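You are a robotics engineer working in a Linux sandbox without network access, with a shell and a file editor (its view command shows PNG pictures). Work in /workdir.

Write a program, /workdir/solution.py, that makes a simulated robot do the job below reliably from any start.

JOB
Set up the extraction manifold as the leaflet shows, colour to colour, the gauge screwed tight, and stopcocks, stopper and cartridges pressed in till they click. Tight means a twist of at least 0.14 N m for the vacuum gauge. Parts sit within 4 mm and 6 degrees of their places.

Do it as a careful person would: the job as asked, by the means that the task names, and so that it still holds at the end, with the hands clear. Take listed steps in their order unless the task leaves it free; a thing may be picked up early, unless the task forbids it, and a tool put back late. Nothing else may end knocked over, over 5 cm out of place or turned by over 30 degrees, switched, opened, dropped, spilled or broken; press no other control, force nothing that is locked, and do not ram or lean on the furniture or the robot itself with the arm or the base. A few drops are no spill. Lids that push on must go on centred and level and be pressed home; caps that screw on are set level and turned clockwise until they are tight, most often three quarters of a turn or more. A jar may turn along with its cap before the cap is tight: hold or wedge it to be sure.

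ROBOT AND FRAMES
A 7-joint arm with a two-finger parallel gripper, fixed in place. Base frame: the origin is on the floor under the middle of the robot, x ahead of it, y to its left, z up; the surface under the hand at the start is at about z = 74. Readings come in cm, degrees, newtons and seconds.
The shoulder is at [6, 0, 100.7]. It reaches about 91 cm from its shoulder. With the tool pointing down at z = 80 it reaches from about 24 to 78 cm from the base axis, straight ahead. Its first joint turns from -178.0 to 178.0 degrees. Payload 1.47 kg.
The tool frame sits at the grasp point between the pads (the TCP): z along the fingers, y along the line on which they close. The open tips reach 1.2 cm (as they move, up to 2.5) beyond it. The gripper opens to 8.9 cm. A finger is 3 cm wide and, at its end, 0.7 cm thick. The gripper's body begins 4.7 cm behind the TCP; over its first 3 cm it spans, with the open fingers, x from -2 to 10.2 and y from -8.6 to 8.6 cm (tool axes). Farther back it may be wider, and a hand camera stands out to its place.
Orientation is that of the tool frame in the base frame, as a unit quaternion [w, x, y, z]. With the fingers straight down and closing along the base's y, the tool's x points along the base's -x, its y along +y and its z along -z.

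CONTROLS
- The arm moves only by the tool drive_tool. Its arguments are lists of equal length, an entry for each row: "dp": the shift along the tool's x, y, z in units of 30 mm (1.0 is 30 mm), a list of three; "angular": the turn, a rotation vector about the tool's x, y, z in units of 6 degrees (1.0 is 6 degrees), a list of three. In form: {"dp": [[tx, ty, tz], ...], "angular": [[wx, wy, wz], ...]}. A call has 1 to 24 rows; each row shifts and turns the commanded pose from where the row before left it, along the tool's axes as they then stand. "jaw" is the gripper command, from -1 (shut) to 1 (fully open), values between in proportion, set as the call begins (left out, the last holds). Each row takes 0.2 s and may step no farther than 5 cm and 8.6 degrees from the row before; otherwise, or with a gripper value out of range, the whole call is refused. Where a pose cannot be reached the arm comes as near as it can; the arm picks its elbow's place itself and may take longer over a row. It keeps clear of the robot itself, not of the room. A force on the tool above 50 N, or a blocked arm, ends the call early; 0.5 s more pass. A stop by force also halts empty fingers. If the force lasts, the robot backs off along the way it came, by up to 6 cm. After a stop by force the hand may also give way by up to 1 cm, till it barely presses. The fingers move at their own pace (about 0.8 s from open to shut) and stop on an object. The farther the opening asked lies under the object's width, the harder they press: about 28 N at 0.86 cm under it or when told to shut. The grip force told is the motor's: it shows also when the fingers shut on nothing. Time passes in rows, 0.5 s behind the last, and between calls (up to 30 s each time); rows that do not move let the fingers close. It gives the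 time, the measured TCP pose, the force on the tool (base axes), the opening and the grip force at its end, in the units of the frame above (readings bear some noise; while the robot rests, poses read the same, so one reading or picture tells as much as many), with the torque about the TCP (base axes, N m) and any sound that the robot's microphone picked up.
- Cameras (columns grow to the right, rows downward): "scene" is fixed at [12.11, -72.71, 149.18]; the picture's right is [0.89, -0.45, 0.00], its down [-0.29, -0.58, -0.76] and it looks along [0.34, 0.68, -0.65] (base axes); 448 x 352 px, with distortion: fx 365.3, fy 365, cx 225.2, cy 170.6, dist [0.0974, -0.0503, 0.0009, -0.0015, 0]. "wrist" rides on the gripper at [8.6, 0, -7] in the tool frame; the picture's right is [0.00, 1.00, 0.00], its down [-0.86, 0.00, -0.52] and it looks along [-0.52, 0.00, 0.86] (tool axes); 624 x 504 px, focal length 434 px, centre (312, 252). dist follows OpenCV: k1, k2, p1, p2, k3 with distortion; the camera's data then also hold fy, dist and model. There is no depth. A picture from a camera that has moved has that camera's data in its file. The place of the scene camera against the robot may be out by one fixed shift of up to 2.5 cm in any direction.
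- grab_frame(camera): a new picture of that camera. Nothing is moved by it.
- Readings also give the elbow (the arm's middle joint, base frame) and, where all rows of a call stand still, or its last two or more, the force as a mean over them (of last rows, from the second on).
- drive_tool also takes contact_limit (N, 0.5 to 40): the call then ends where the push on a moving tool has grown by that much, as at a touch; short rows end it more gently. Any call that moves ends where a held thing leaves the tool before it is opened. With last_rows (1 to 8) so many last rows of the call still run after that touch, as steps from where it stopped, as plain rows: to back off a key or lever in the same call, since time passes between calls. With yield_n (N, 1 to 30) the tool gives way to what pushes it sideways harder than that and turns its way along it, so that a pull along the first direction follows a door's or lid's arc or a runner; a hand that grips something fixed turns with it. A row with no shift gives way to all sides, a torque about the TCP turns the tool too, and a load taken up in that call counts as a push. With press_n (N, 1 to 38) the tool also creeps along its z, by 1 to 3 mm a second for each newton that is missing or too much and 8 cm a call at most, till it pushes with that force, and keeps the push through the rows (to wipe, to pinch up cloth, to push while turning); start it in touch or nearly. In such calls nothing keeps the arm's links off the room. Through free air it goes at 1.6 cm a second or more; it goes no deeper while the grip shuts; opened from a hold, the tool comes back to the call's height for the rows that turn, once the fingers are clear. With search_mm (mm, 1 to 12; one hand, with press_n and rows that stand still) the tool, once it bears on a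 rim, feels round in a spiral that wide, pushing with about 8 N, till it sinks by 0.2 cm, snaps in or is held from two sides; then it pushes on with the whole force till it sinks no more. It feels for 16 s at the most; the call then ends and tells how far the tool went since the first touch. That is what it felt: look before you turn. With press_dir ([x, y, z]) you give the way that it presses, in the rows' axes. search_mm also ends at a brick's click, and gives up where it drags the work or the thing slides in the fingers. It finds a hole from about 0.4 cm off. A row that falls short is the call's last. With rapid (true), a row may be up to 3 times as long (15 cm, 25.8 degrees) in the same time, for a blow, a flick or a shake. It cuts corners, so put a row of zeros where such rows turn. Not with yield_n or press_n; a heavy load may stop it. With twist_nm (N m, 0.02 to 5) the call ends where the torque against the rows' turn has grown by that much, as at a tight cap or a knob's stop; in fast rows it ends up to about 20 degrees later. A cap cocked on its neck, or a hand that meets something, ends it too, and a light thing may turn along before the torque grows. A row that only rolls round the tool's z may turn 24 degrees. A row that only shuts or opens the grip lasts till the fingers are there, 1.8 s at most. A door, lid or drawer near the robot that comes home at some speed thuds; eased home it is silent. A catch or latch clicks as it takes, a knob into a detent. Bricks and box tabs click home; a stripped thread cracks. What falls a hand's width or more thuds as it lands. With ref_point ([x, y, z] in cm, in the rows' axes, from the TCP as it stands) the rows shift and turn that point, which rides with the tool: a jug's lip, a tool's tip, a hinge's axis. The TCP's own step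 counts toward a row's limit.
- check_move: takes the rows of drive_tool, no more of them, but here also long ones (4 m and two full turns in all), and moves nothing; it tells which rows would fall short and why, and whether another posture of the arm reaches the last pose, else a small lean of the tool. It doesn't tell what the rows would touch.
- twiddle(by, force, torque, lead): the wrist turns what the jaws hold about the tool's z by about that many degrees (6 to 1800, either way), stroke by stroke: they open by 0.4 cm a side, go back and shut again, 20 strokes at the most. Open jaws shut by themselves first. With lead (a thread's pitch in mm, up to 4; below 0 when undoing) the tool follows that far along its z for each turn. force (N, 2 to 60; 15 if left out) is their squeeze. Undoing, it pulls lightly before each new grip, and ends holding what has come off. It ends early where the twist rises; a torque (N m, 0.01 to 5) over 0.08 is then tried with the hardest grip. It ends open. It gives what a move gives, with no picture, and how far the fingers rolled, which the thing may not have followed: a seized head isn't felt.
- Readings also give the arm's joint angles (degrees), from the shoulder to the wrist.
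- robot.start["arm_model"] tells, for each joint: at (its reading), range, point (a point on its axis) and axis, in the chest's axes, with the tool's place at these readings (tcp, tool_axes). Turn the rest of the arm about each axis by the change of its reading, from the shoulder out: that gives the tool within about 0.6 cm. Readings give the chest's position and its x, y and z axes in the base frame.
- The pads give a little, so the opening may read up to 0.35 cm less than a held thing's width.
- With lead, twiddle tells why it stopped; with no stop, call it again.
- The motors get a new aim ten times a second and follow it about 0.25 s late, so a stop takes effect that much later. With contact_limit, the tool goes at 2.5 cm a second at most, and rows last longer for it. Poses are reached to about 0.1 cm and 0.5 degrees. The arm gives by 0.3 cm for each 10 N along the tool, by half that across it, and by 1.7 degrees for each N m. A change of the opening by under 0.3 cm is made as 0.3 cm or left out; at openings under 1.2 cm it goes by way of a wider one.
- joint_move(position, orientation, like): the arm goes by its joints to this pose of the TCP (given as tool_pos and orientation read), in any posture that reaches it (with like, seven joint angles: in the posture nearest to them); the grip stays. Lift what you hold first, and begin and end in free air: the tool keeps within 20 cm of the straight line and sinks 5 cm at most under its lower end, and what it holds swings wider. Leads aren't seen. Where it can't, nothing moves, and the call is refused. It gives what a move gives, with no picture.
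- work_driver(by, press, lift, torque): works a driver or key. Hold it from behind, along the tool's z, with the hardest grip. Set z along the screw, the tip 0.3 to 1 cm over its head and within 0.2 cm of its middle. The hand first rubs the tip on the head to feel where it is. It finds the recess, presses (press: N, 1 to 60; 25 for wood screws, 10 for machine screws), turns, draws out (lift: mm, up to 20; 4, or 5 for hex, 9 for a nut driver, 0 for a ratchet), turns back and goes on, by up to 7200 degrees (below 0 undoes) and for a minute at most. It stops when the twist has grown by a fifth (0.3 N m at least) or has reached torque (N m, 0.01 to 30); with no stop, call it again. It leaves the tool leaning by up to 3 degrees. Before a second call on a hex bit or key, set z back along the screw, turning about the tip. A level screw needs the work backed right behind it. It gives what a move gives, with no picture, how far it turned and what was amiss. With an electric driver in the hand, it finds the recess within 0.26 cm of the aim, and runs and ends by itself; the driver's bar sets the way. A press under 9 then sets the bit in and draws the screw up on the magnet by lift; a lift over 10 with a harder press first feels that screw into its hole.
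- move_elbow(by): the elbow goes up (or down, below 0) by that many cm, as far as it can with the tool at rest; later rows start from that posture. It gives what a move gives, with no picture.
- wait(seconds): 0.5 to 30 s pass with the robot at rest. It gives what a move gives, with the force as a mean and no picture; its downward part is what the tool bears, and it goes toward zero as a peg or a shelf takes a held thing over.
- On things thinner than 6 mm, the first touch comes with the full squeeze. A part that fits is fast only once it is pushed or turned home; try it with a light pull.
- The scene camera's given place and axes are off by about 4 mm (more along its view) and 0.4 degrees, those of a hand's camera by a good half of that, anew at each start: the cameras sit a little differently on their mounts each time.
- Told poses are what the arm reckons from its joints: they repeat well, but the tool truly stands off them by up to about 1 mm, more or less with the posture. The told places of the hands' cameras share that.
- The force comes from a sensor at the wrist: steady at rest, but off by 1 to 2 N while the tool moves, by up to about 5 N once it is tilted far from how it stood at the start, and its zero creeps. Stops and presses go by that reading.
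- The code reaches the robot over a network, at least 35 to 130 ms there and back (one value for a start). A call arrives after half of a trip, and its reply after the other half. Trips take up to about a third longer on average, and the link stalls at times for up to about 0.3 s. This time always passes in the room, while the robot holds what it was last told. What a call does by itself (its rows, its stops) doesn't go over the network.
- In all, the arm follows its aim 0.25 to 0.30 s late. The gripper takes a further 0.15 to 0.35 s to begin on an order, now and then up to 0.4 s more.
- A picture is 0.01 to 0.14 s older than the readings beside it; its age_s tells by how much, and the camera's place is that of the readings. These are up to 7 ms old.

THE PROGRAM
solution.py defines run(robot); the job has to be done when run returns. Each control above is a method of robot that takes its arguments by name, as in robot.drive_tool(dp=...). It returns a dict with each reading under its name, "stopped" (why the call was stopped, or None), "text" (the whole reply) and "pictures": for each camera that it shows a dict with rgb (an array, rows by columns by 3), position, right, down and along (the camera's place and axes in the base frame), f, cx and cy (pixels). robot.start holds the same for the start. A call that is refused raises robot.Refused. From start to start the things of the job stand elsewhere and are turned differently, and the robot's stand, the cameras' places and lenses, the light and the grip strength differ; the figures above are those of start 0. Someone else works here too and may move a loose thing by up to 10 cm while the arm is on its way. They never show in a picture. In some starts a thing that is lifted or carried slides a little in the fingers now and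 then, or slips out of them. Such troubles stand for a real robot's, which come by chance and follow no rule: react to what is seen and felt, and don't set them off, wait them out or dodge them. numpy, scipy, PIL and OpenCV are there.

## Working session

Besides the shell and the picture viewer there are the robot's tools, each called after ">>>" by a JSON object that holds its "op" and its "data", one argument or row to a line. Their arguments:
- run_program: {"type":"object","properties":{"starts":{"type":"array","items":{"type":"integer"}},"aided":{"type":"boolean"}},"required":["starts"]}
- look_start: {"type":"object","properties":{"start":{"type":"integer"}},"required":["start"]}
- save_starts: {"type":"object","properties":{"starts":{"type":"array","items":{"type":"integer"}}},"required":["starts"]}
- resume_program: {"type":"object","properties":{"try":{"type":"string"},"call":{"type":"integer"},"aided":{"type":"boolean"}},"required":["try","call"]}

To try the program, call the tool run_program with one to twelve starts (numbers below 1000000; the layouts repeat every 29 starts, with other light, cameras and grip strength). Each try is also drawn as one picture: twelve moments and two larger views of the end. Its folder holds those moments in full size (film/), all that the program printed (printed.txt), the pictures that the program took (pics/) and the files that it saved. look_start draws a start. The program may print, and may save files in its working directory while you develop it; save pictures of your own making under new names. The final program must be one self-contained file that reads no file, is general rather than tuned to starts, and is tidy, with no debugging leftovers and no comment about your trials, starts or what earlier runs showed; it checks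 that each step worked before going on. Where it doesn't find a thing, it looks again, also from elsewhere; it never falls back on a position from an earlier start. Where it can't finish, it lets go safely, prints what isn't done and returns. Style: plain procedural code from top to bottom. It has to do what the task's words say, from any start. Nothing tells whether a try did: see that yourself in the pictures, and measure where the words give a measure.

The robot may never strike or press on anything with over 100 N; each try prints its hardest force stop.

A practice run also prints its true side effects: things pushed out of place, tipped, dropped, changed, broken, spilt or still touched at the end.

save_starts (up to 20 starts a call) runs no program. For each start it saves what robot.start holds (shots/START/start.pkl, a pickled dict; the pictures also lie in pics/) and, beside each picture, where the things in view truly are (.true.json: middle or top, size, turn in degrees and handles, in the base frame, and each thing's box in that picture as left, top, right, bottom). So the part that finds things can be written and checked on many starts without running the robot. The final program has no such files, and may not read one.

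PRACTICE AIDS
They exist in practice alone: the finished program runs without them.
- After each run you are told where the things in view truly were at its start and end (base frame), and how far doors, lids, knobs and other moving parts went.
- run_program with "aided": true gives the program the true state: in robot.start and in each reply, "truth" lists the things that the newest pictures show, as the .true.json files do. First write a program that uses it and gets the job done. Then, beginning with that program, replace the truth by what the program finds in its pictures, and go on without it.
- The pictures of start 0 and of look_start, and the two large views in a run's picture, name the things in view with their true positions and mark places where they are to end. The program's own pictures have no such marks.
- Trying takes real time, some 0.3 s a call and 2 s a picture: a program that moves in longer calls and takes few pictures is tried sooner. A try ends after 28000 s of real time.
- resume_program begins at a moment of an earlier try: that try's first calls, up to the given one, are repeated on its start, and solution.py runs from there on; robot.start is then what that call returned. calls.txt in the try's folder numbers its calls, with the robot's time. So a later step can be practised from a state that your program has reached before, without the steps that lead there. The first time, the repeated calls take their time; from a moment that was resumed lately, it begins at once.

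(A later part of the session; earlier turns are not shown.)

>>> {"op": "run_program", "data": {
  "starts": [0,1,2,3,4,5,6,7,8,9,10,12]
}}

```text
start 0: the program ran to its end; ended at 2019 s after 1095 calls; force stops 0; side effects: none; picture: runs/021_start0/film.png
truly, at the start (base frame, cm): collection rack middle [51.0, 44.6, 79.6], turned -91.0 degrees; manifold lid middle [71.1, 50.6, 77.3], turned -31.0 degrees; red collection tube middle [39.2, 45.8, 79.5], turned -95.0 degrees; yellow collection tube middle [40.1, 55.9, 79.5], turned -95.0 degrees; green collection tube middle [38.9, 42.4, 79.5], turned -95.0 degrees; blue collection tube middle [39.8, 52.5, 79.5], turned -95.0 degrees; purple collection tube middle [39.5, 49.2, 79.5], turned -95.0 degrees; red stopcock middle [82.5, -18.0, 74.7], turned 9.0 degrees; red extraction cartridge middle [39.9, -37.4, 74.9], turned 130.0 degrees; yellow stopcock middle [36.8, -9.0, 74.5], turned -139.0 degrees; yellow extraction cartridge middle [71.7, 12.3, 74.9], turned -1.0 degrees; green stopcock middle [42.4, -6.8, 74.5], turned -6.0 degrees; green extraction cartridge middle [42.2, 7.0, 74.9], turned -167.0 degrees; blue stopcock middle [65.6, -2.2, 74.5], turned -133.0 degrees; blue extraction cartridge middle [47.9, 15.3, 74.9], turned 104.0 degrees; purple stopcock middle [73.5, -2.4, 74.5], turned -120.0 degrees
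truly, at the end (base frame, cm): collection rack middle [57.1, 17.6, 80.4], turned -90.0 degrees; manifold lid middle [57.0, 17.4, 87.3], turned -90.0 degrees; red stopcock middle [56.8, 25.9, 90.1], turned -90.0 degrees; red extraction cartridge middle [57.0, 25.9, 94.9], turned 55.0 degrees; yellow stopcock middle [56.8, 22.9, 90.1], turned -86.0 degrees; yellow extraction cartridge middle [57.0, 22.9, 94.9], turned -123.0 degrees; green stopcock middle [56.8, 19.9, 90.1], turned -92.0 degrees; green extraction cartridge middle [57.0, 19.9, 94.9], turned -121.0 degrees; blue stopcock middle [56.8, 14.9, 90.1], turned -90.0 degrees; blue extraction cartridge middle [57.0, 14.9, 94.9], turned -59.0 degrees; purple stopcock middle [56.8, 11.9, 90.1], turned -90.0 degrees; purple extraction cartridge middle [57.0, 12.0, 94.9], turned -81.0 degrees; blanking stopper middle [57.0, 8.9, 89.6], turned -58.0 degrees; vacuum gauge middle [57.0, 0.3, 83.3], turned 79.0 degrees; vacuum tank middle [57.0, 14.2, 80.4], turned -90.0 degrees; gauge stand middle [40.5, -15.0, 74.9], turned -90.0 degrees
At the red stopcock: the red stopcock slipped out of the fingers.
The manifold is set up.

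start 1: the program ran to its end; ended at 1378 s after 801 calls; force stops 0; side effects: none; picture: runs/021_start1/film.png
truly, at the start (base frame, cm): collection rack middle [40.6, 31.4, 79.6], turned -93.0 degrees; manifold lid middle [55.9, 32.6, 77.3], turned -107.0 degrees; red collection tube middle [31.7, 27.2, 79.5], turned -88.0 degrees; yellow collection tube middle [31.4, 37.4, 79.5], turned -88.0 degrees; green collection tube middle [31.8, 23.8, 79.5], turned -88.0 degrees; blue collection tube middle [31.5, 34.0, 79.5], turned -88.0 degrees; purple collection tube middle [31.6, 30.6, 79.5], turned -88.0 degrees; red stopcock middle [59.2, 4.2, 74.7], turned -143.0 degrees; red extraction cartridge middle [62.4, -24.3, 74.9], turned 90.0 degrees; yellow stopcock middle [39.6, -3.9, 74.5], turned 2.0 degrees; yellow extraction cartridge middle [71.9, -30.3, 74.9], turned -123.0 degrees; green stopcock middle [33.1, -45.7, 74.5], turned 45.0 degrees; green extraction cartridge middle [23.0, -37.9, 74.8], turned -73.0 degrees; blue stopcock middle [55.5, -8.0, 74.5], turned 15.0 degrees; blue extraction cartridge middle [60.5, -15.9, 74.9], turned -34.0 degrees; purple stopcock middle [26.9, -6.0, 74.5], turned 79.0 degrees
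truly, at the end (base frame, cm): collection rack middle [47.3, 2.4, 80.4], turned -88.0 degrees; manifold lid middle [47.6, 2.6, 87.9], turned -88.0 degrees; red stopcock middle [47.5, 11.1, 90.7], turned -88.0 degrees; red extraction cartridge middle [62.4, -24.3, 74.9], turned 90.0 degrees; yellow stopcock middle [40.9, -35.3, 76.7], turned -47.0 degrees; yellow extraction cartridge middle [71.9, -30.3, 74.9], turned -123.0 degrees; green stopcock middle [33.1, -45.7, 74.5], turned 45.0 degrees; green extraction cartridge middle [23.0, -37.9, 74.8], turned -73.0 degrees; blue stopcock middle [55.5, -8.0, 74.5], turned 15.0 degrees; blue extraction cartridge middle [60.5, -15.9, 74.9], turned -34.0 degrees; purple stopcock middle [26.9, -6.0, 74.5], turned 79.0 degrees; purple extraction cartridge middle [50.0, -21.7, 74.9], turned -172.0 degrees; blanking stopper middle [48.1, -5.9, 90.1], turned -22.0 degrees; vacuum gauge middle [47.9, -14.7, 83.3], turned -17.0 degrees; vacuum tank middle [47.5, -0.8, 80.4], turned -88.0 degrees; leaflet middle [79.1, 0.1, 87.3], turned -82.0 degrees
At the rack: the rack slipped out of the fingers.
At the yellow stopcock: there is no clear way for the arm.
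At the yellow stopcock: there is no clear way for the arm.
At the yellow stopcock: there is no clear way for the arm.
At the yellow stopcock: the yellow stopcock slipped out of the fingers.
At the yellow stopcock: the lid is not to be found.
Stopped: the yellow stopcock could not be put in its place.
Not done: lid, yellow stopcock, green stopcock, blue stopcock, purple stopcock, red cartridge, yellow cartridge, green cartridge, blue cartridge, purple cartridge

start 2: the program ran to its end; ended at 1964 s after 1066 calls; force stops 0; side effects: none; picture: runs/021_start2/film.png
truly, at the start (base frame, cm): collection rack middle [2.6, 72.6, 79.6], turned -22.0 degrees; manifold lid middle [25.5, 72.2, 77.3], turned -44.0 degrees; red collection tube middle [-2.8, 59.8, 79.5], turned -45.0 degrees; yellow collection tube middle [-9.9, 67.1, 79.5], turned -45.0 degrees; green collection tube middle [-0.4, 57.4, 79.5], turned -45.0 degrees; blue collection tube middle [-7.6, 64.6, 79.5], turned -45.0 degrees; purple collection tube middle [-5.2, 62.2, 79.5], turned -45.0 degrees; red stopcock middle [19.4, 40.0, 74.7], turned -124.0 degrees; red extraction cartridge middle [38.5, 59.5, 74.9], turned 52.0 degrees; yellow stopcock middle [46.1, 52.2, 74.5], turned 97.0 degrees; yellow extraction cartridge middle [43.4, 12.3, 74.9], turned -11.0 degrees; green stopcock middle [36.8, 29.4, 74.5], turned 43.0 degrees; green extraction cartridge middle [67.1, 26.7, 74.9], turned 121.0 degrees; blue stopcock middle [54.7, 16.1, 74.7], turned -83.0 degrees; blue extraction cartridge middle [62.1, 40.5, 74.9], turned -2.0 degrees; purple stopcock middle [14.5, 53.8, 74.5], turned 85.0 degrees
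truly, at the end (base frame, cm): collection rack middle [24.3, 56.4, 80.4], turned -45.0 degrees; manifold lid middle [24.4, 56.3, 87.3], turned -45.0 degrees; red collection tube middle [18.3, 62.4, 80.3], turned -44.0 degrees; red stopcock middle [18.2, 62.1, 90.1], turned -44.0 degrees; red extraction cartridge middle [18.4, 62.3, 94.9], turned 178.0 degrees; yellow stopcock middle [20.3, 60.0, 90.1], turned -45.0 degrees; yellow extraction cartridge middle [20.5, 60.1, 94.9], turned -11.0 degrees; green stopcock middle [22.5, 57.9, 90.1], turned -45.0 degrees; green extraction cartridge middle [22.6, 58.0, 94.9], turned 113.0 degrees; blue stopcock middle [26.0, 54.4, 90.1], turned -45.0 degrees; blue extraction cartridge middle [26.1, 54.5, 95.0], turned 18.0 degrees; purple stopcock middle [28.1, 52.2, 90.1], turned -49.0 degrees; purple extraction cartridge middle [28.2, 52.4, 94.9], turned -68.0 degrees; blanking stopper middle [30.4, 50.3, 89.6], turned 21.0 degrees; vacuum gauge middle [36.5, 44.1, 83.3], turned 112.0 degrees; vacuum tank middle [26.6, 54.0, 80.4], turned -45.0 degrees
At the blue tube: there is no room for the hand.
At the green stopcock: there is no room for the hand.
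At the blue stopcock: the blue stopcock was not where it had been.
At the green cartridge: the green cartridge was not where it had been.
The manifold is set up.

start 3: the program ran to its end; ended at 2008 s after 1091 calls; force stops 0; side effects: none; picture: runs/021_start3/film.png
truly, at the start (base frame, cm): collection rack middle [45.0, 39.4, 79.6], turned -92.0 degrees; manifold lid middle [60.3, 39.6, 77.3], turned -86.0 degrees; red collection tube middle [36.0, 32.9, 79.5], turned -85.0 degrees; yellow collection tube middle [35.2, 43.1, 79.5], turned -85.0 degrees; green collection tube middle [36.3, 29.5, 79.5], turned -85.0 degrees; blue collection tube middle [35.5, 39.7, 79.5], turned -85.0 degrees; purple collection tube middle [35.8, 36.3, 79.5], turned -85.0 degrees; red stopcock middle [64.9, 2.2, 74.7], turned 158.0 degrees; red extraction cartridge middle [70.1, -19.9, 74.9], turned -39.0 degrees; yellow stopcock middle [46.4, -13.7, 74.5], turned 76.0 degrees; yellow extraction cartridge middle [32.7, -40.5, 74.9], turned -47.0 degrees; green stopcock middle [41.7, -23.9, 74.5], turned -16.0 degrees; green extraction cartridge middle [37.4, -16.6, 74.9], turned -128.0 degrees; blue stopcock middle [35.7, 5.8, 74.5], turned -160.0 degrees; blue extraction cartridge middle [62.6, -5.7, 74.9], turned 11.0 degrees; purple stopcock middle [61.4, -14.0, 74.5], turned -13.0 degrees
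truly, at the end (base frame, cm): collection rack middle [52.1, 7.6, 80.4], turned -90.0 degrees; manifold lid middle [51.9, 7.4, 87.3], turned -90.0 degrees; red collection tube middle [52.2, 16.1, 80.3], turned -89.0 degrees; red stopcock middle [51.8, 15.9, 90.1], turned -90.0 degrees; red extraction cartridge middle [51.9, 15.9, 94.9], turned 35.0 degrees; yellow stopcock middle [51.8, 12.8, 90.1], turned -51.0 degrees; yellow extraction cartridge middle [52.0, 12.9, 95.0], turned -63.0 degrees; green stopcock middle [51.7, 9.9, 90.1], turned -90.0 degrees; green extraction cartridge middle [51.9, 9.8, 94.9], turned -64.0 degrees; blue stopcock middle [51.7, 4.9, 90.1], turned -89.0 degrees; blue extraction cartridge middle [51.9, 4.9, 94.9], turned 1.0 degrees; purple stopcock middle [51.7, 1.9, 90.1], turned -88.0 degrees; purple extraction cartridge middle [51.8, 1.9, 94.9], turned -114.0 degrees; blanking stopper middle [51.9, -1.1, 89.6], turned -31.0 degrees; vacuum gauge middle [51.9, -9.7, 83.3], turned -12.0 degrees; vacuum tank middle [52.0, 4.2, 80.4], turned -90.0 degrees
At the green stopcock: there is no room for the hand.
The manifold is set up.

start 4: the program ran to its end; ended at 1924 s after 1057 calls; force stops 0; side effects: none; picture: runs/021_start4/film.png
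truly, at the start (base frame, cm): collection rack middle [48.6, 59.0, 79.6], turned -101.0 degrees; manifold lid middle [69.5, 47.3, 77.3], turned -22.0 degrees; red collection tube middle [33.1, 39.5, 79.5], turned -83.0 degrees; yellow collection tube middle [31.9, 49.7, 79.5], turned -83.0 degrees; green collection tube middle [33.5, 36.1, 79.5], turned -83.0 degrees; blue collection tube middle [32.3, 46.3, 79.5], turned -83.0 degrees; purple collection tube middle [32.7, 42.9, 79.5], turned -83.0 degrees; red stopcock middle [41.2, -33.0, 74.7], turned 159.0 degrees; red extraction cartridge middle [68.9, -13.4, 74.9], turned -89.0 degrees; yellow stopcock middle [74.5, -20.2, 74.5], turned 150.0 degrees; yellow extraction cartridge middle [52.1, -11.0, 75.5], turned 54.0 degrees; green stopcock middle [68.0, 15.3, 74.5], turned 10.0 degrees; green extraction cartridge middle [36.1, -9.2, 74.9], turned 37.0 degrees; blue stopcock middle [47.0, -40.7, 74.5], turned 168.0 degrees; blue extraction cartridge middle [34.1, -30.8, 74.9], turned -20.0 degrees; purple extraction cartridge middle [62.6, -8.7, 74.9], turned 137.0 degrees
truly, at the end (base frame, cm): collection rack middle [52.2, 12.6, 80.4], turned -90.0 degrees; manifold lid middle [52.0, 12.4, 87.3], turned -90.0 degrees; red stopcock middle [51.8, 20.9, 90.1], turned -90.0 degrees; red extraction cartridge middle [52.0, 20.9, 94.9], turned 62.0 degrees; yellow stopcock middle [51.8, 17.9, 90.1], turned -89.0 degrees; yellow extraction cartridge middle [52.0, 17.9, 94.9], turned -111.0 degrees; green stopcock middle [51.8, 14.9, 90.1], turned -91.0 degrees; green extraction cartridge middle [52.0, 14.9, 94.9], turned -74.0 degrees; blue stopcock middle [51.8, 9.9, 90.1], turned -91.0 degrees; blue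 extraction cartridge middle [52.0, 9.9, 94.9], turned -19.0 degrees; purple stopcock middle [51.8, 6.9, 90.1], turned -90.0 degrees; purple extraction cartridge middle [51.9, 7.0, 94.9], turned -111.0 degrees; blanking stopper middle [52.0, 3.9, 89.6], turned -58.0 degrees; vacuum gauge middle [52.0, -4.8, 83.3], turned -60.0 degrees; vacuum tank middle [52.0, 9.2, 80.4], turned -90.0 degrees; leaflet middle [84.7, 10.3, 87.3], turned -82.0 degrees
At the yellow stopcock: the fingers did not get a true hold on the yellow stopcock.
At the yellow cartridge: there is no room for the hand.
The manifold is set up.

start 5: the program ran to its end; ended at 2109 s after 1176 calls; force stops 0; side effects: none; picture: runs/021_start5/film.png
truly, at the start (base frame, cm): collection rack middle [54.6, 55.8, 79.6], turned -89.0 degrees; manifold lid middle [75.0, 52.3, 77.3], turned 169.0 degrees; red collection tube middle [35.2, 35.8, 79.5], turned -80.0 degrees; yellow collection tube middle [33.4, 45.8, 79.5], turned -80.0 degrees; green collection tube middle [35.8, 32.4, 79.5], turned -80.0 degrees; blue collection tube middle [34.0, 42.5, 79.5], turned -80.0 degrees; purple collection tube middle [34.6, 39.1, 79.5], turned -80.0 degrees; red stopcock middle [40.1, 6.3, 74.7], turned -44.0 degrees; red extraction cartridge middle [65.6, -7.7, 74.9], turned 6.0 degrees; yellow stopcock middle [33.3, -21.4, 74.5], turned -33.0 degrees; yellow extraction cartridge middle [44.8, -27.3, 75.4], turned -63.0 degrees; green stopcock middle [67.8, 19.5, 74.5], turned -41.0 degrees; green extraction cartridge middle [65.3, -16.6, 74.9], turned -108.0 degrees; blue stopcock middle [42.2, -0.4, 74.5], turned -109.0 degrees; blue extraction cartridge middle [60.7,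 3.4, 74.9], turned 10.0 degrees; purple stopcock middle [38.5, -20.0, 74.5], turned -50.0 degrees
truly, at the end (base frame, cm): collection rack middle [52.1, 22.7, 80.4], turned -90.0 degrees; manifold lid middle [52.0, 22.4, 87.3], turned -90.0 degrees; red collection tube middle [52.1, 31.2, 80.3], turned -90.0 degrees; red stopcock middle [51.8, 30.9, 90.1], turned -89.0 degrees; red extraction cartridge middle [52.0, 30.9, 94.9], turned 13.0 degrees; yellow stopcock middle [51.8, 27.9, 90.1], turned -89.0 degrees; yellow extraction cartridge middle [52.0, 27.9, 94.9], turned -102.0 degrees; green stopcock middle [51.8, 24.9, 90.1], turned -89.0 degrees; green extraction cartridge middle [52.0, 24.9, 95.0], turned -51.0 degrees; blue stopcock middle [51.8, 19.9, 90.1], turned -89.0 degrees; blue extraction cartridge middle [52.0, 19.9, 94.9], turned 1.0 degrees; purple stopcock middle [51.8, 16.9, 90.1], turned -89.0 degrees; purple extraction cartridge middle [52.0, 16.9, 94.9], turned -119.0 degrees; vacuum gauge middle [52.0, 5.3, 83.3], turned -64.0 degrees; vacuum tank middle [52.0, 19.3, 80.4], turned -90.0 degrees; collection tube stand middle [34.6, 39.1, 76.0], turned -80.0 degrees
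At the lid: the lid was not where it had been.
At the lid: the tank was not where it had been.
At the yellow stopcock: there is no room for the hand.
The manifold is set up.

start 6: the program ran to its end; ended at 2124 s after 1124 calls; force stops 0; side effects: none; picture: runs/021_start6/film.png
truly, at the start (base frame, cm): collection rack middle [6.1, 67.3, 79.6], turned -31.0 degrees; manifold lid middle [15.9, 81.9, 77.3], turned 126.0 degrees; red collection tube middle [0.5, 55.3, 79.5], turned -49.0 degrees; yellow collection tube middle [-6.2, 63.0, 79.5], turned -49.0 degrees; green collection tube middle [2.7, 52.7, 79.5], turned -49.0 degrees; blue collection tube middle [-4.0, 60.4, 79.5], turned -49.0 degrees; purple collection tube middle [-1.7, 57.9, 79.5], turned -49.0 degrees; red stopcock middle [82.9, 30.9, 74.7], turned -23.0 degrees; red extraction cartridge middle [69.2, 15.3, 74.9], turned 100.0 degrees; yellow stopcock middle [35.2, 28.0, 74.5], turned -24.0 degrees; yellow extraction cartridge middle [60.8, 18.6, 74.9], turned 115.0 degrees; green stopcock middle [21.1, 30.9, 74.5], turned 48.0 degrees; green extraction cartridge middle [52.5, 42.6, 74.9], turned 71.0 degrees; blue stopcock middle [43.1, 29.8, 74.7], turned -159.0 degrees; blue extraction cartridge middle [26.2, 38.9, 74.9], turned 73.0 degrees; purple stopcock middle [60.5, 39.3, 74.5], turned 161.0 degrees
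truly, at the end (base frame, cm): collection rack middle [31.4, 49.3, 80.4], turned -45.0 degrees; manifold lid middle [31.4, 49.1, 87.3], turned -45.0 degrees; red stopcock middle [25.3, 55.0, 90.1], turned -49.0 degrees; red extraction cartridge middle [25.5, 55.1, 94.9], turned 146.0 degrees; yellow stopcock middle [27.4, 52.9, 90.1], turned -44.0 degrees; yellow extraction cartridge middle [27.6, 53.0, 94.9], turned -28.0 degrees; green stopcock middle [29.5, 50.7, 90.1], turned -49.0 degrees; green extraction cartridge middle [29.7, 50.9, 94.9], turned -25.0 degrees; blue stopcock middle [33.1, 47.2, 90.1], turned -45.0 degrees; blue extraction cartridge middle [33.2, 47.3, 94.9], turned 31.0 degrees; purple stopcock middle [35.2, 45.0, 90.1], turned -45.0 degrees; purple extraction cartridge middle [35.2, 45.2, 94.9], turned -34.0 degrees; blanking stopper middle [37.4, 43.0, 89.6], turned 44.0 degrees; vacuum gauge middle [43.6, 36.9, 83.3], turned -50.0 degrees; vacuum tank middle [33.8, 46.8, 80.4], turned -45.0 degrees; gauge stand middle [42.9, 14.4, 74.9], turned -45.0 degrees
At the red stopcock: the red stopcock was not where it had been.
At the green stopcock: the green stopcock was not where it had been.
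At the blue cartridge: there is no clear way for the arm.
The manifold is set up.

start 7: the program ran to its end; ended at 1785 s after 1026 calls; force stops 0; side effects: none; picture: runs/021_start7/film.png
truly, at the start (base frame, cm): collection rack middle [40.6, 21.9, 79.6], turned -86.0 degrees; manifold lid middle [65.9, 49.7, 77.3], turned -76.0 degrees; red collection tube middle [42.8, 44.1, 79.5], turned -64.0 degrees; yellow collection tube middle [38.4, 53.3, 79.5], turned -64.0 degrees; green collection tube middle [44.3, 41.0, 79.5], turned -64.0 degrees; blue collection tube middle [39.8, 50.2, 79.5], turned -64.0 degrees; purple collection tube middle [41.3, 47.1, 79.5], turned -64.0 degrees; red stopcock middle [66.5, 18.6, 74.7], turned -67.0 degrees; red extraction cartridge middle [74.3, -16.9, 74.9], turned 177.0 degrees; yellow stopcock middle [52.0, -20.3, 74.7], turned -131.0 degrees; yellow extraction cartridge middle [39.7, -7.0, 74.9], turned -15.0 degrees; green stopcock middle [72.3, -24.9, 74.5], turned -15.0 degrees; green extraction cartridge middle [64.8, -8.6, 74.9], turned -35.0 degrees; blue stopcock middle [43.8, -39.6, 74.5], turned -74.0 degrees; blue extraction cartridge middle [34.4, -2.4, 74.9], turned -179.0 degrees; purple stopcock middle [31.2, 6.2, 74.5], turned -105.0 degrees
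truly, at the end (base frame, cm): collection rack middle [51.9, 12.6, 80.4], turned -90.0 degrees; manifold lid middle [52.0, 12.6, 87.3], turned -90.0 degrees; red stopcock middle [51.8, 21.1, 90.1], turned -89.0 degrees; red extraction cartridge middle [18.6, -1.8, 5.5], turned 70.0 degrees; yellow stopcock middle [51.8, 18.1, 90.1], turned -90.0 degrees; yellow extraction cartridge middle [39.7, -7.0, 74.9], turned -15.0 degrees; green stopcock middle [51.8, 15.1, 90.1], turned -90.0 degrees; green extraction cartridge middle [64.8, -8.6, 74.9], turned -35.0 degrees; blue stopcock middle [51.8, 10.1, 90.1], turned -90.0 degrees; blue extraction cartridge middle [34.4, -2.4, 74.9], turned -179.0 degrees; purple stopcock middle [51.8, 7.1, 90.1], turned -76.0 degrees; purple extraction cartridge middle [65.7, 1.8, 74.9], turned 68.0 degrees; blanking stopper middle [51.9, 4.1, 89.6], turned 37.0 degrees; vacuum gauge middle [52.0, -4.7, 83.3], turned -103.0 degrees; vacuum tank middle [52.0, 9.3, 80.4], turned -90.0 degrees; leaflet middle [85.5, 10.2, 87.3], turned -88.0 degrees
At the lid: the lid slipped out of the fingers.
At the red cartridge: there is no place from which to see the red cartridge.
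At the red cartridge: there is no place from which to see the red cartridge.
At the red cartridge: there is no place from which to see the red cartridge.
At the red cartridge: there is no place from which to see the red cartridge.
At the red cartridge: there is no place from which to see the red cartridge.
At the red cartridge: there is no place from which to see the red cartridge.
At the red cartridge: there is no place from which to see the red cartridge.
At the red cartridge: there is no place from which to see the red cartridge.
Stopped: the red cartridge could not be put in its place.
Not done: red cartridge, yellow cartridge, green cartridge, blue cartridge, purple cartridge

start 8: the program ran to its end; ended at 2028 s after 1088 calls; force stops 0; side effects: none; picture: runs/021_start8/film.png
truly, at the start (base frame, cm): collection rack middle [7.7, 72.0, 79.6], turned -45.0 degrees; manifold lid middle [26.4, 81.0, 77.3], turned 44.0 degrees; red collection tube middle [3.6, 62.6, 79.5], turned -46.0 degrees; yellow collection tube middle [-3.5, 69.9, 79.5], turned -46.0 degrees; green collection tube middle [6.0, 60.1, 79.5], turned -46.0 degrees; blue collection tube middle [-1.1, 67.5, 79.5], turned -46.0 degrees; purple collection tube middle [1.3, 65.0, 79.5], turned -46.0 degrees; red stopcock middle [35.4, 28.1, 74.7], turned 10.0 degrees; red extraction cartridge middle [36.6, 16.7, 74.7], turned -38.0 degrees; yellow stopcock middle [56.0, 46.7, 74.7], turned -38.0 degrees; yellow extraction cartridge middle [80.5, 25.8, 74.9], turned -149.0 degrees; green stopcock middle [68.8, 42.1, 74.5], turned 128.0 degrees; green extraction cartridge middle [45.7, 33.3, 74.9], turned 40.0 degrees; blue stopcock middle [49.5, 8.5, 74.7],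 turned -78.0 degrees; blue extraction cartridge middle [76.4, 48.3, 74.9], turned 152.0 degrees; purple stopcock middle [21.5, 38.8, 74.5], turned -7.0 degrees
truly, at the end (base frame, cm): collection rack middle [35.0, 52.8, 80.4], turned -45.0 degrees; manifold lid middle [35.1, 52.7, 87.3], turned -45.0 degrees; red stopcock middle [29.0, 58.6, 90.1], turned -45.0 degrees; red extraction cartridge middle [29.2, 58.7, 94.9], turned 124.0 degrees; yellow stopcock middle [31.1, 56.4, 90.1], turned -45.0 degrees; yellow extraction cartridge middle [31.3, 56.6, 94.9], turned -14.0 degrees; green stopcock middle [33.3, 54.3, 90.1], turned -45.0 degrees; green extraction cartridge middle [33.4, 54.5, 94.9], turned -44.0 degrees; blue stopcock middle [36.8, 50.7, 90.1], turned -45.0 degrees; blue extraction cartridge middle [36.9, 50.9, 95.0], turned 20.0 degrees; purple stopcock middle [38.9, 48.6, 90.1], turned -46.0 degrees; purple extraction cartridge middle [38.9, 48.8, 94.9], turned -15.0 degrees; blanking stopper middle [41.1, 46.6, 89.6], turned 42.0 degrees; vacuum gauge middle [47.1, 40.4, 83.3], turned -124.0 degrees; vacuum tank middle [37.3, 50.3, 80.4], turned -45.0 degrees; gauge stand middle [46.3, 18.0, 74.9], turned -45.0 degrees
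At the purple stopcock: the purple stopcock was not where it had been.
The manifold is set up.

start 9: the program ran to its end; ended at 2374 s after 1305 calls; force stops 0; side effects: none; picture: runs/021_start9/film.png
truly, at the start (base frame, cm): collection rack middle [47.1, 37.6, 79.6], turned -93.0 degrees; manifold lid middle [61.7, 39.9, 77.3], turned -89.0 degrees; red collection tube middle [35.4, 30.5, 79.5], turned -90.0 degrees; yellow collection tube middle [35.3, 40.7, 79.5], turned -90.0 degrees; green collection tube middle [35.4, 27.1, 79.5], turned -90.0 degrees; blue collection tube middle [35.4, 37.3, 79.5], turned -90.0 degrees; purple collection tube middle [35.4, 33.9, 79.5], turned -90.0 degrees; red stopcock middle [30.4, 4.0, 74.7], turned 82.0 degrees; red extraction cartridge middle [51.4, -20.9, 74.9], turned 177.0 degrees; yellow stopcock middle [52.4, -47.6, 74.5], turned 59.0 degrees; yellow extraction cartridge middle [67.6, -20.3, 74.9], turned -94.0 degrees; green stopcock middle [63.2, -7.5, 74.5], turned -115.0 degrees; green extraction cartridge middle [71.4, -41.3, 74.9], turned 117.0 degrees; blue stopcock middle [41.5, -42.5, 74.7], turned -110.0 degrees; blue extraction cartridge middle [50.9, -27.6, 74.9], turned -18.0 degrees; purple stopcock middle [75.6, -32.2, 74.5], turned 121.0 degrees
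truly, at the end (base frame, cm): collection rack middle [52.1, 7.6, 80.4], turned -90.0 degrees; manifold lid middle [52.1, 7.4, 87.3], turned -90.0 degrees; red stopcock middle [51.9, 15.8, 90.1], turned -73.0 degrees; red extraction cartridge middle [52.1, 15.9, 94.9], turned -49.0 degrees; yellow stopcock middle [51.9, 12.9, 90.1], turned -88.0 degrees; yellow extraction cartridge middle [52.1, 12.9, 94.9], turned -54.0 degrees; green stopcock middle [51.9, 9.9, 90.1], turned -90.0 degrees; green extraction cartridge middle [52.1, 9.9, 94.9], turned -55.0 degrees; blue stopcock middle [51.9, 4.9, 90.1], turned -90.0 degrees; blue extraction cartridge middle [52.1, 4.9, 95.0], turned 166.0 degrees; purple stopcock middle [51.9, 1.9, 90.1], turned -91.0 degrees; purple extraction cartridge middle [52.1, 1.9, 94.9], turned -98.0 degrees; blanking stopper middle [52.1, -1.1, 89.6], turned 3.0 degrees; vacuum gauge middle [52.0, -9.7, 83.3], turned -55.0 degrees; vacuum tank middle [52.0, 4.2, 80.4], turned -90.0 degrees; collection tube stand middle [35.4, 33.9, 76.0], turned -90.0 degrees
At the rack: the rack was not where it had been.
At the yellow stopcock: the yellow stopcock slipped out of the fingers.
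At the green stopcock: there is no room for the hand.
At the blue stopcock: the blue stopcock slipped out of the fingers.
At the blue stopcock: the blue stopcock slipped out of the fingers.
At the purple stopcock: the purple stopcock slipped out of the fingers.
At the purple stopcock: there is no room for the hand.
At the red cartridge: the fingers met something beside the red cartridge.
At the red cartridge: the fingers met something beside the red cartridge.
The stopcock stand has been moved.
The manifold is set up.

start 10: the program ran to its end; ended at 2374 s after 1308 calls; force stops 0; side effects: none; picture: runs/021_start10/film.png
truly, at the start (base frame, cm): collection rack middle [49.4, 45.8, 79.6], turned -78.0 degrees; manifold lid middle [65.8, 48.8, 77.3], turned 75.0 degrees; red collection tube middle [35.2, 37.0, 79.5], turned -92.0 degrees; yellow collection tube middle [35.6, 47.2, 79.5], turned -92.0 degrees; green collection tube middle [35.1, 33.6, 79.5], turned -92.0 degrees; blue collection tube middle [35.5, 43.8, 79.5], turned -92.0 degrees; purple collection tube middle [35.3, 40.4, 79.5], turned -92.0 degrees; red stopcock middle [40.6, -37.8, 74.7], turned -27.0 degrees; red extraction cartridge middle [38.5, 1.2, 74.9], turned 100.0 degrees; yellow stopcock middle [40.5, -8.6, 74.5], turned 117.0 degrees; yellow extraction cartridge middle [58.0, -39.1, 74.9], turned -46.0 degrees; green stopcock middle [41.1, 9.5, 74.5], turned 98.0 degrees; green extraction cartridge middle [68.5, 13.9, 74.9], turned 57.0 degrees; blue stopcock middle [48.8, -41.2, 74.5], turned -27.0 degrees; blue extraction cartridge middle [34.0, -11.0, 74.9], turned -70.0 degrees; purple stopcock middle [51.6, -13.4, 74.5], turned -98.0 degrees
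truly, at the end (base frame, cm): collection rack middle [52.1, 12.6, 80.4], turned -90.0 degrees; manifold lid middle [51.9, 12.4, 87.3], turned -90.0 degrees; red stopcock middle [51.8, 21.0, 90.1], turned -104.0 degrees; red extraction cartridge middle [52.0, 20.9, 94.9], turned 84.0 degrees; yellow stopcock middle [51.8, 17.9, 90.1], turned -91.0 degrees; yellow extraction cartridge middle [52.0, 17.9, 94.9], turned -113.0 degrees; green stopcock middle [51.8, 14.9, 90.1], turned -90.0 degrees; green extraction cartridge middle [52.0, 14.9, 94.9], turned -103.0 degrees; blue stopcock middle [51.7, 9.9, 90.1], turned -90.0 degrees; blue extraction cartridge middle [51.8, 10.0, 94.9], turned -71.0 degrees; purple stopcock middle [51.7, 6.9, 90.1], turned -90.0 degrees; purple extraction cartridge middle [51.8, 7.0, 94.9], turned -80.0 degrees; blanking stopper middle [51.9, 3.9, 89.6], turned -5.0 degrees; vacuum gauge middle [52.0, -4.7, 83.3], turned -73.0 degrees; vacuum tank middle [52.0, 9.2, 80.4], turned -90.0 degrees; collection tube stand middle [35.3, 40.4, 76.0], turned -92.0 degrees
At the lid: the fingers did not get a true hold on the lid.
At the lid: the tank was not where it had been.
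At the red stopcock: the red stopcock slipped out of the fingers.
The stopcock stand has been moved.
At the yellow stopcock: the yellow stopcock slipped out of the fingers.
At the green stopcock: there is no room for the hand.
At the blue stopcock: the blue stopcock slipped out of the fingers.
The manifold is set up.

start 12: the program ran to its end; ended at 2125 s after 1142 calls; force stops 0; side effects: none; picture: runs/021_start12/film.png
truly, at the start (base frame, cm): collection rack middle [9.1, 62.6, 79.6], turned -47.0 degrees; manifold lid middle [21.6, 77.8, 77.3], turned 58.0 degrees; red collection tube middle [6.0, 47.4, 79.5], turned -48.0 degrees; yellow collection tube middle [-0.8, 55.0, 79.5], turned -48.0 degrees; green collection tube middle [8.3, 44.9, 79.5], turned -48.0 degrees; blue collection tube middle [1.5, 52.5, 79.5], turned -48.0 degrees; purple collection tube middle [3.8, 49.9, 79.5], turned -48.0 degrees; red stopcock middle [42.7, 22.7, 74.5], turned -51.0 degrees; red extraction cartridge middle [35.0, 30.7, 74.9], turned -88.0 degrees; yellow stopcock middle [39.6, 14.8, 74.5], turned -125.0 degrees; yellow extraction cartridge middle [68.9, 3.4, 74.9], turned -69.0 degrees; green extraction cartridge middle [77.0, 39.9, 74.9], turned -88.0 degrees; blue stopcock middle [56.3, -2.8, 74.5], turned 25.0 degrees; blue extraction cartridge middle [27.7, 23.7, 74.9], turned -43.0 degrees; purple stopcock middle [65.3, 36.3, 74.5], turned 124.0 degrees; purple extraction cartridge middle [56.9, 38.5, 74.9], turned -74.0 degrees
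truly, at the end (base frame, cm): collection rack middle [29.4, 53.3, 80.4], turned -57.0 degrees; manifold lid middle [29.5, 53.1, 87.3], turned -57.0 degrees; red stopcock middle [24.7, 60.2, 90.1], turned -57.0 degrees; red extraction cartridge middle [24.9, 60.3, 94.9], turned 23.0 degrees; yellow stopcock middle [26.4, 57.7, 90.1], turned -57.0 degrees; yellow extraction cartridge middle [26.5, 57.8, 94.9], turned -36.0 degrees; green stopcock middle [27.9, 55.2, 90.1], turned -90.0 degrees; green extraction cartridge middle [28.1, 55.2, 94.9], turned -66.0 degrees; blue stopcock middle [30.7, 50.9, 90.1], turned -57.0 degrees; blue extraction cartridge middle [30.8, 51.0, 94.9], turned -2.0 degrees; purple stopcock middle [32.3, 48.4, 90.1], turned -56.0 degrees; purple extraction cartridge middle [32.5, 48.5, 94.9], turned -19.0 degrees; blanking stopper middle [34.1, 46.0, 89.6], turned 13.0 degrees; vacuum gauge middle [38.7, 38.7, 83.3], turned -145.0 degrees; vacuum tank middle [31.1, 50.4, 80.4], turned -57.0 degrees; collection tube stand middle [3.8, 49.9, 76.0], turned -48.0 degrees
At the lid: the tank was not where it had been.
At the green stopcock: the green stopcock slipped out of the fingers.
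At the green stopcock: the green stopcock slipped out of the fingers.
The manifold is set up.
```

```bash
cd /workdir && cat dev/lg.py && for s in 0 1 2 3 4 5 6 7 8 9 10 12; do echo "-- $s: $(grep -h 'seated.*stopcock' runs/021_start$s/log.txt | grep -v '^$' | sed 's/.*seated //; s/ stopcock//' | awk '{printf "%s | ", $0}' | sed 's/  */ /g' | cut -c1-700)"; done
```

```text
"""compact log: lg.py run start [from-call to-call | step name]"""
import sys,re
run,st=sys.argv[1:3]
L=open(f'/workdir/runs/{int(run):03d}_start{st}/log.txt').read().splitlines()
a=sys.argv[3:]
if len(a)==2 and a[0].isdigit(): L=[l for l in L if int(a[0])<=int(l.split()[0])<=int(a[1])]
elif a:
    out=[];on=False
    for l in L:
        if '===' in l: on=any(x in l for x in a)
        if on: out.append(l)
    L=out
for l in L:
    if 'the force on the tool changed' in l: continue
    l=re.sub(r' t\d+ ',' ',l,count=1); l=l.replace('measure','m').replace('stopcock','sc').replace('cartridge','ct')
    l=re.sub(r'\[ *','[',l); l=re.sub(r' *\]',']',l); l=re.sub(r' +',' ',l); l=re.sub(r'(?<![\d])0\.(?=\d)','.',l); l=re.sub(r'-?0\.(?=[ \]])','0',l)
    print(l[:150])
-- 0: red [0.01 0. 0.05] [ 0. -0.1 1.2] | red [ 0.04 -0.01 -0.01] [-0. 0.2 0.6] | yellow [-0.09 0.05 0.04] [-0. 0. 6.2] | yellow [-0.01 -0.02 0.01] [ 0.1 -0. 5.4] | green [-0.08 0.07 -0. ] [-0. -0.1 5.2] | green [ 0.04 -0. -0.05] [ 0.1 0.2 -1.1] | blue [-0.04 0.01 0.05] [-0. 0. 2.5] | blue [ 0.04 0. -0.01] [ 0.1 0.2 -0.4] | purple [-0.05 0.05 0.05] [-0. 0. 0.8] | purple [ 0.06 -0.05 -0.04] [-0.1 0.1 -0.2] | 
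-- 1: red [-0.06 -0.06 0.02] [ 0.1 -0.1 4. ] | red [ 0.15 0.02 -0.03] [-0. 0.2 1.3] | yellow [0.01 0.05 0.03] [-0. -0.1 4.8] | yellow [-0.02 0.03 0.05] [ 0.2 -0.1 0.3] | 
-- 2: red [ 0.06 -0.07 0.02] [ -0.1 -0. -27.2] | red [ 0.08 -0.01 -0.01] [-0. 0.2 1.2] | yellow [-0.06 0.05 0.02] [ 0.1 -0.2 -3.6] | yellow [-0.01 0.02 -0.01] [-0.2 0.1 -0.7] | green [ 0.04 -0.05 0.05] [-0. -0.1 7.1] | green [ 0.06 0.01 -0.01] [0. 0.2 0. ] | blue [-0.13 0.13 0.05] [ 0. -0.1 -24.3] | blue [ 0.06 -0.03 0. ] [0. 0.2 0.2] | purple [ 0.07 -0.01 0.06] [-0.1 -0. 5.9] | purple [-0.01 -0.04 0.02] [ 0. -0. -3.4] | 
-- 3: red [ 0.02 -0.02 0. ] [ -0. 0. -28.6] | red [ 0.05 0. -0. ] [-0. 0.1 1.2] | yellow [0. 0.02 0.01] [-0.1 0.1 9.1] | yellow [ 0. 0. -0.03] [ 0.1 0.1 -10.5] | green [-0.11 -0.03 0.01] [ 0. -0. 4.8] | green [ 0.08 0.01 -0.03] [0.1 0.1 1.1] | blue [-0.04 0.09 0. ] [-0.1 0.1 0.9] | blue [ 0.05 -0. -0.04] [-0.1 0.1 0.4] | purple [ 0.03 -0. 0.02] [-0. -0. 1.7] | purple [ 0.05 0. -0.05] [-0.2 0. 1.9] | 
-- 4: red [ 0.06 -0.12 0.03] [ -0.1 0.2 -27.1] | red [0.05 0.02 0.01] [-0.1 0.2 0. ] | yellow [ 0.04 -0.02 0.06] [ 0. -0. -18.5] | yellow [ 0.09 0.03 -0.04] [0.1 0.1 0.8] | green [ 0.03 -0.02 0.04] [-0.1 0.1 5.6] | green [ 0.05 -0.02 -0.04] [0.1 0.1 0.5] | blue [-0.04 -0.01 -0. ] [-0.1 -0. 2.9] | blue [ 0.04 0. -0.02] [-0.1 0.2 -0.4] | purple [0. 0.07 0.04] [-0.1 0.1 -3.1] | purple [ 0.07 -0.02 -0.03] [-0.1 0. -0.5] | 
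-- 5: red [-0.02 -0. 0.07] [-0.1 -0. -1.5] | red [ 0.08 0.03 -0.01] [-0.1 0.2 0.8] | yellow [0.05 0.08 0.04] [-0.1 -0. -4.1] | yellow [ 0.06 0.01 -0.02] [-0.1 0.2 -0.1] | green [-0.06 0.02 0.06] [-0.1 0. 2.1] | green [ 0.04 0.02 -0. ] [-0.3 0.2 -0.5] | blue [-0.05 -0.01 -0.02] [-0.2 0.2 3.9] | blue [ 0.06 0. -0.04] [-0.1 0.1 0.9] | purple [-0.03 0.03 -0. ] [-0. -0.1 6.1] | purple [ 0.04 -0. -0.02] [0. 0.1 0.3] | 
-- 6: red [-0.1 -0.02 0.02] [ 0.1 -0.1 -20.5] | red [ 0.14 -0. -0.03] [ 0. 0.1 -3.6] | yellow [-0.05 0.08 0.01] [ -0. 0. -20.7] | yellow [ 0.06 -0.01 -0.04] [0.1 0.1 0.9] | green [-0.07 -0.08 0. ] [ 0.1 -0.1 -23.3] | green [ 0.04 0.02 -0.02] [ 0.1 0. -2.6] | blue [-0.03 0.09 0.03] [ 0.1 -0.1 4.6] | blue [ 0.08 -0.01 -0.02] [0.1 0.1 0.4] | purple [-0.03 -0.02 0.05] [ 0. -0.1 0.8] | purple [ 0.05 -0.04 -0.03] [-0.1 0. 0.1] | 
-- 7: red [-0.01 0.14 0.03] [-0. -0.1 -3.3] | red [ 0.04 0.04 -0. ] [-0.1 0.2 1.6] | yellow [-0.02 0.02 0.03] [-0.1 0. 5.4] | yellow [ 0.03 0.02 -0.01] [-0. 0.2 0.2] | green [-0.09 0.03 0. ] [-0.1 -0.1 3.6] | green [ 0.05 0.04 -0.01] [-0. 0.2 0.2] | blue [-0.04 -0.05 0.05] [-0.1 0. 3.1] | blue [ 0.08 0.01 -0.02] [-0.1 0.2 0.4] | purple [ 0. -0.03 0.01] [-0.1 0. 1.3] | purple [ 0.02 -0.05 -0.01] [ 0. 0.1 13.4] | 
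-- 8: red [-0.02 -0.04 0.03] [-0.1 -0. 2.8] | red [ 0.18 0.01 -0.03] [0. 0.2 1.4] | yellow [ 0.06 -0.06 0.06] [-0. 0. -7.7] | yellow [ 0.15 -0.04 -0.05] [ 0.3 0.1 -0.1] | green [ 0.02 -0.02 0.04] [-0. -0.1 -0.6] | green [ 0.07 -0.04 -0.03] [0.2 0.2 0.7] | blue [ 0.06 -0.02 0.05] [-0. -0.2 -7.1] | blue [ 0.03 0. -0.02] [0.1 0.2 0.1] | purple [-0.07 -0.04 0.02] [ -0. -0.1 -22.7] | purple [-0.05 -0.03 0.02] [ 0.1 -0. -0.5] | 
-- 9: red [-0.03 0.03 0.02] [0. 0. 2.7] | red [ 0.07 0.01 -0.02] [ 0. 0.2 17.3] | yellow [ 0.08 -0.01 0.04] [-0. 0. -0.5] | yellow [-0.01 0.02 0.01] [ 0.1 -0. 1.8] | green [ 0.02 -0.1 -0.04] [-0. -0. 2.1] | green [ 0.05 -0.06 -0.03] [ 0.1 0.2 -0. ] | blue [0.16 0.01 0.05] [0. 0. 4.7] | blue [-0.09 0.03 0. ] [ 0.1 -0.1 -4.6] | blue [ 0.05 0.01 -0.02] [-0. 0.2 -0.2] | purple [-0.02 0.05 0.04] [ 0.1 -0. 2.5] | purple [ 0.03 -0.06 -0.02] [ 0. 0.1 -0.6] | 
-- 10: red [ 0.22 -0.32 -0. ] [-0.1 0.1 -2.7] | red [-2.22 4.67 -4. ] [48.6 86.1 69.6] | red [-0.09 0.07 0.01] [ 0. -0.1 3.3] | red [ 0.07 0. -0.02] [ 0. 0.2 -11.5] | yellow [ 0.02 -0.05 0.05] [ -0.1 -0. -10.7] | yellow [ 0.03 0.01 -0. ] [-0.1 0.2 -0.7] | green [0.05 0.01 0.03] [-0. -0.1 2.9] | green [ 0.05 -0.02 -0. ] [-0.1 0.1 1.3] | blue [-0.03 -0.03 0.03] [ 0.1 -0.1 -2.6] | blue [ 0.06 0.01 -0.02] [-0.2 0.1 -0.1] | purple [ 0.03 -0.02 0.04] [ 0. -0.1 -4.4] | purple [ 0.05 -0.04 -0.05] [-0.2 0. -0.2] | 
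-- 12: red [-0.09 0.03 0.02] [-0.1 0. -2.4] | red [ 0.02 -0.01 -0.03] [0. 0.2 0.9] | yellow [-0.09 0.02 0.07] [ 0. -0.1 8.1] | yellow [ 0.05 -0.01 -0.02] [-0. 0.2 0.6] | green [0. 0.04 0.01] [ 0. -0.1 4.9] | green [ 0.04 -0.03 -0.03] [ 0. 0.2 -31.5] | blue [-0.02 -0.04 0.02] [-0. -0. -3.6] | blue [ 0.06 0.03 -0.03] [-0.1 0.2 -0.4] | purple [ 0.02 -0. -0.02] [-0.1 0.1 4.9] | purple [ 0.04 0.02 -0.03] [0. 0.1 0.5] | 
```

```bash
cd /workdir && python dev/lg.py 021 3 "yellow stopcock" | cut -c1-220; echo; python dev/lg.py 021 12 "green stopcock" | cut -c1-220
```

```text
483 === yellow sc
488 m yellow sc .84 d[-.21 .14 -.01] r[-166. 4. .4] at [48.3 -14.37 74.59]
488 m yellow sc .83 d[-.17 .02 -.01] r[-165.9 2.8 .3] at [48.3 -14.37 74.59]
488 plan yellow sc -> None cost 18.0 ease 1 berth .15 hold 4.4 w2.1 pitch 0 head 180 seat [50.9 30.9 74.6] -87
493 m yellow sc .77 d[.02 .03 -.01] r[-5.5 0 0] at [48.27 -14.39 74.59]
498 gap 1.84 for 2.0500000000000003
509 m yellow sc .78 d[-.06 .21 -.01] r[-5. -.1 3.2] at [51.12 30.97 74.59]
509 plan yellow sc -> sc stand cost 6.1 ease 1 berth .15 hold 1.5 w1.2 pitch 60 head 0 seat [1.6 0 4.6] -45
514 m yellow sc .80 d[.05 -.06 -.02] r[-6.1 0 0] at [51.06 30.91 74.58]
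516 touch -.00
518 gap 1.19 for 1.2
528 m yellow sc .53 d[-.02 .01 -.05] r[1.5 .3 -21.] at [46.08 -30.16 80.83]
528 m sc stand 1.00 d[.01 -.01 -.01] r[-.1 0 .1] at [46.05 -28.57 73.99]
532 hop (0, 0) h-.01 off [0 .02]
536 m yellow sc .79 d[.02 -.02 .02] r[0 0 9.1] at [46.07 -30.18 78.59]
536 seated yellow sc [0 .02 .01] [-.1 .1 9.1]
536 plan yellow sc -> lid cost 3.5 ease 1 berth .15 hold .8 w1.2 pitch 0 head 180 seat [-5.5 0 8.] -90
540 m yellow sc .79 d[.05 .01 .01] r[0 0 -3.9] at [46.12 -30.17 78.58]
543 gap 1.24 for 1.2
553 m yellow sc .34 d[-.01 .02 .03] r[-.3 0 -13.7] at [52.04 12.89 94.36]
553 handle [-273. -422.]
553 m lid .74 d[-.01 0 .08] r[.1 .1 0] at [51.94 7.43 84.05]
555 hop (0, 0) h.04 off [-.04 -.03]
556 press 12 F[-1.1, -.3, 10.5] at [52.13 12.93 92.05]
557 drive_tool: None heard snap F[-3.0, -.7, 17.6] at [52.02, 12.94, 93.73]
557 press 18 F[-3.0, -.7, 17.6] at [52.11 12.94 91.97]
558 press 2 F[3.5, 1.2, 1.3] at [51.97 12.91 91.96]
562 m yellow sc .51 d[0 0 -.01] r[0 0 -10.5] at [52.01 12.91 92.03]
562 seated yellow sc [0 0 -.03] [.1 .1 -10.5]

582 === green sc
587 m green sc .91 d[.22 -.51 -.01] r[-165.9 -15.9 .3] at [39.2 50.4 74.59]
587 m green sc .91 d[.28 .21 -.01] r[-165.3 3.2 -.6] at [39.2 50.39 74.59]
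587 plan green sc -> None cost 16.4 ease 1 berth .15 hold 2.9 w2.0 pitch -20 head -0 seat [19.2 61.5 74.6] 16
593 m green sc .78 d[.02 .01 .01] r[2.2 0 -.2] at [39.21 50.41 74.61]
598 gap 1.99 for 2.05
600 way explored 1
601 joint_move: the held thing left the tool; the commanded pose is now the heard thud F[.3, -.2, .3] at [35.22, 57.39, 97.41]
601 TROUBLE green sc: the green sc slipped out of the fingers
607 m green sc .00 d[3.2 .15 0] r[3.6 136.9 113.8] at [35.78 58.3 74.6]
607 searching green sc None
615 m green sc .88 d[-.01 .12 -.01] r[-164.8 3. 0] at [54.13 54.58 74.59]
615 m green sc .88 d[-.02 .09 -.01] r[-164.8 3.1 0] at [54.13 54.58 74.59]
615 plan green sc -> None cost 19.9 ease 0 berth .15 hold 7.7 w3.8 pitch -10 head 90 seat [25.2 62.6 74.6] -19
621 m green sc .80 d[.01 -.05 -.03] r[-1. 0 .5] at [54.17 54.61 74.57]
626 gap 3.8 for 3.8
628 refused a move was refused: it found no way there; nothing moved
629 drive_tool: stopped in row 7: the held thing left the tool; the commande heard None F[.1, -.2, .5] at [49.59, 57.26, 86.66]
629 TROUBLE green sc: the green sc slipped out of the fingers
633 m green sc .84 d[.15 .08 -.01] r[-1.644e+02 2.200e+00 -1.000e-01] at [48.32 57.67 74.59]
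633 m green sc .14 d[.06 -.82 0] r[73.4 10 15.9] at [51.8 56.15 74.6]
633 plan green sc -> None cost 16.9 ease 1 berth .15 hold 4.0 w2.1 pitch 0 head 180 seat [22.2 62.5 74.6] -16
639 m green sc .77 d[.02 .04 -.03] r[-4. 0 .2] at [48.32 57.71 74.57]
644 gap 1.81 for 2.0500000000000003
654 m green sc .80 d[.1 .33 -.03] r[-2. 0 2.4] at [22.36 62.81 74.57]
654 plan green sc -> sc stand cost 6.1 ease 1 berth .15 hold 1.5 w1.2 pitch 60 head 0 seat [4.8 0 4.6] -45
659 m green sc .87 d[-.01 -.03 -.02] r[-3.7 0 0] at [22.35 62.78 74.58]
661 touch -.03
665 gap 1.15 for 1.2
675 m green sc .55 d[-.04 .01 .05] r[-.3 .8 -12.9] at [59.57 12.54 80.81]
675 m sc stand .97 d[.02 0 0] r[.1 0 0] at [56.15 15.97 74.]
679 hop (0, 0) h.04 off [.05 -.04]
683 m green sc .82 d[.04 0 0] r[0 0 4.9] at [59.6 12.57 78.58]
683 seated green sc [0 .04 .01] [0 -.1 4.9]
683 plan green sc -> lid cost 3.3 ease 1 berth .15 hold .7 w1.2 pitch 0 head 180 seat [-2.5 0 8.] -90
687 m green sc .81 d[.03 0 .01] r[0 0 -4.] at [59.63 12.58 78.59]
690 gap 1.24 for 1.2
700 m green sc .32 d[.03 0 0] r[.4 -.3 2.7] at [33.17 47.15 94.28]
700 handle [-174. -327.]
700 m lid .86 d[-.01 0 .12] r[-.1 .2 0] at [34.92 45.41 83.97]
704 hop (0, 0) h.07 off [-.04 .01]
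705 press 12 F[-.5, -1.6, 11.4] at [33.22 47.31 92.02]
706 drive_tool: None heard snap F[-1.4, -3.1, 18.3] at [33.28, 47.35, 93.7]
706 press 18 F[-1.4, -3.1, 18.3] at [33.25 47.34 91.89]
707 press 2 F[.8, 1.7, 3.1] at [33.16 47.18 91.91]
711 m green sc .64 d[-.05 -.01 -.03] r[0 0 -31.5] at [33.13 47.19 91.94]
711 seated green sc [.04 -.03 -.03] [0 .2 -31.5]
```

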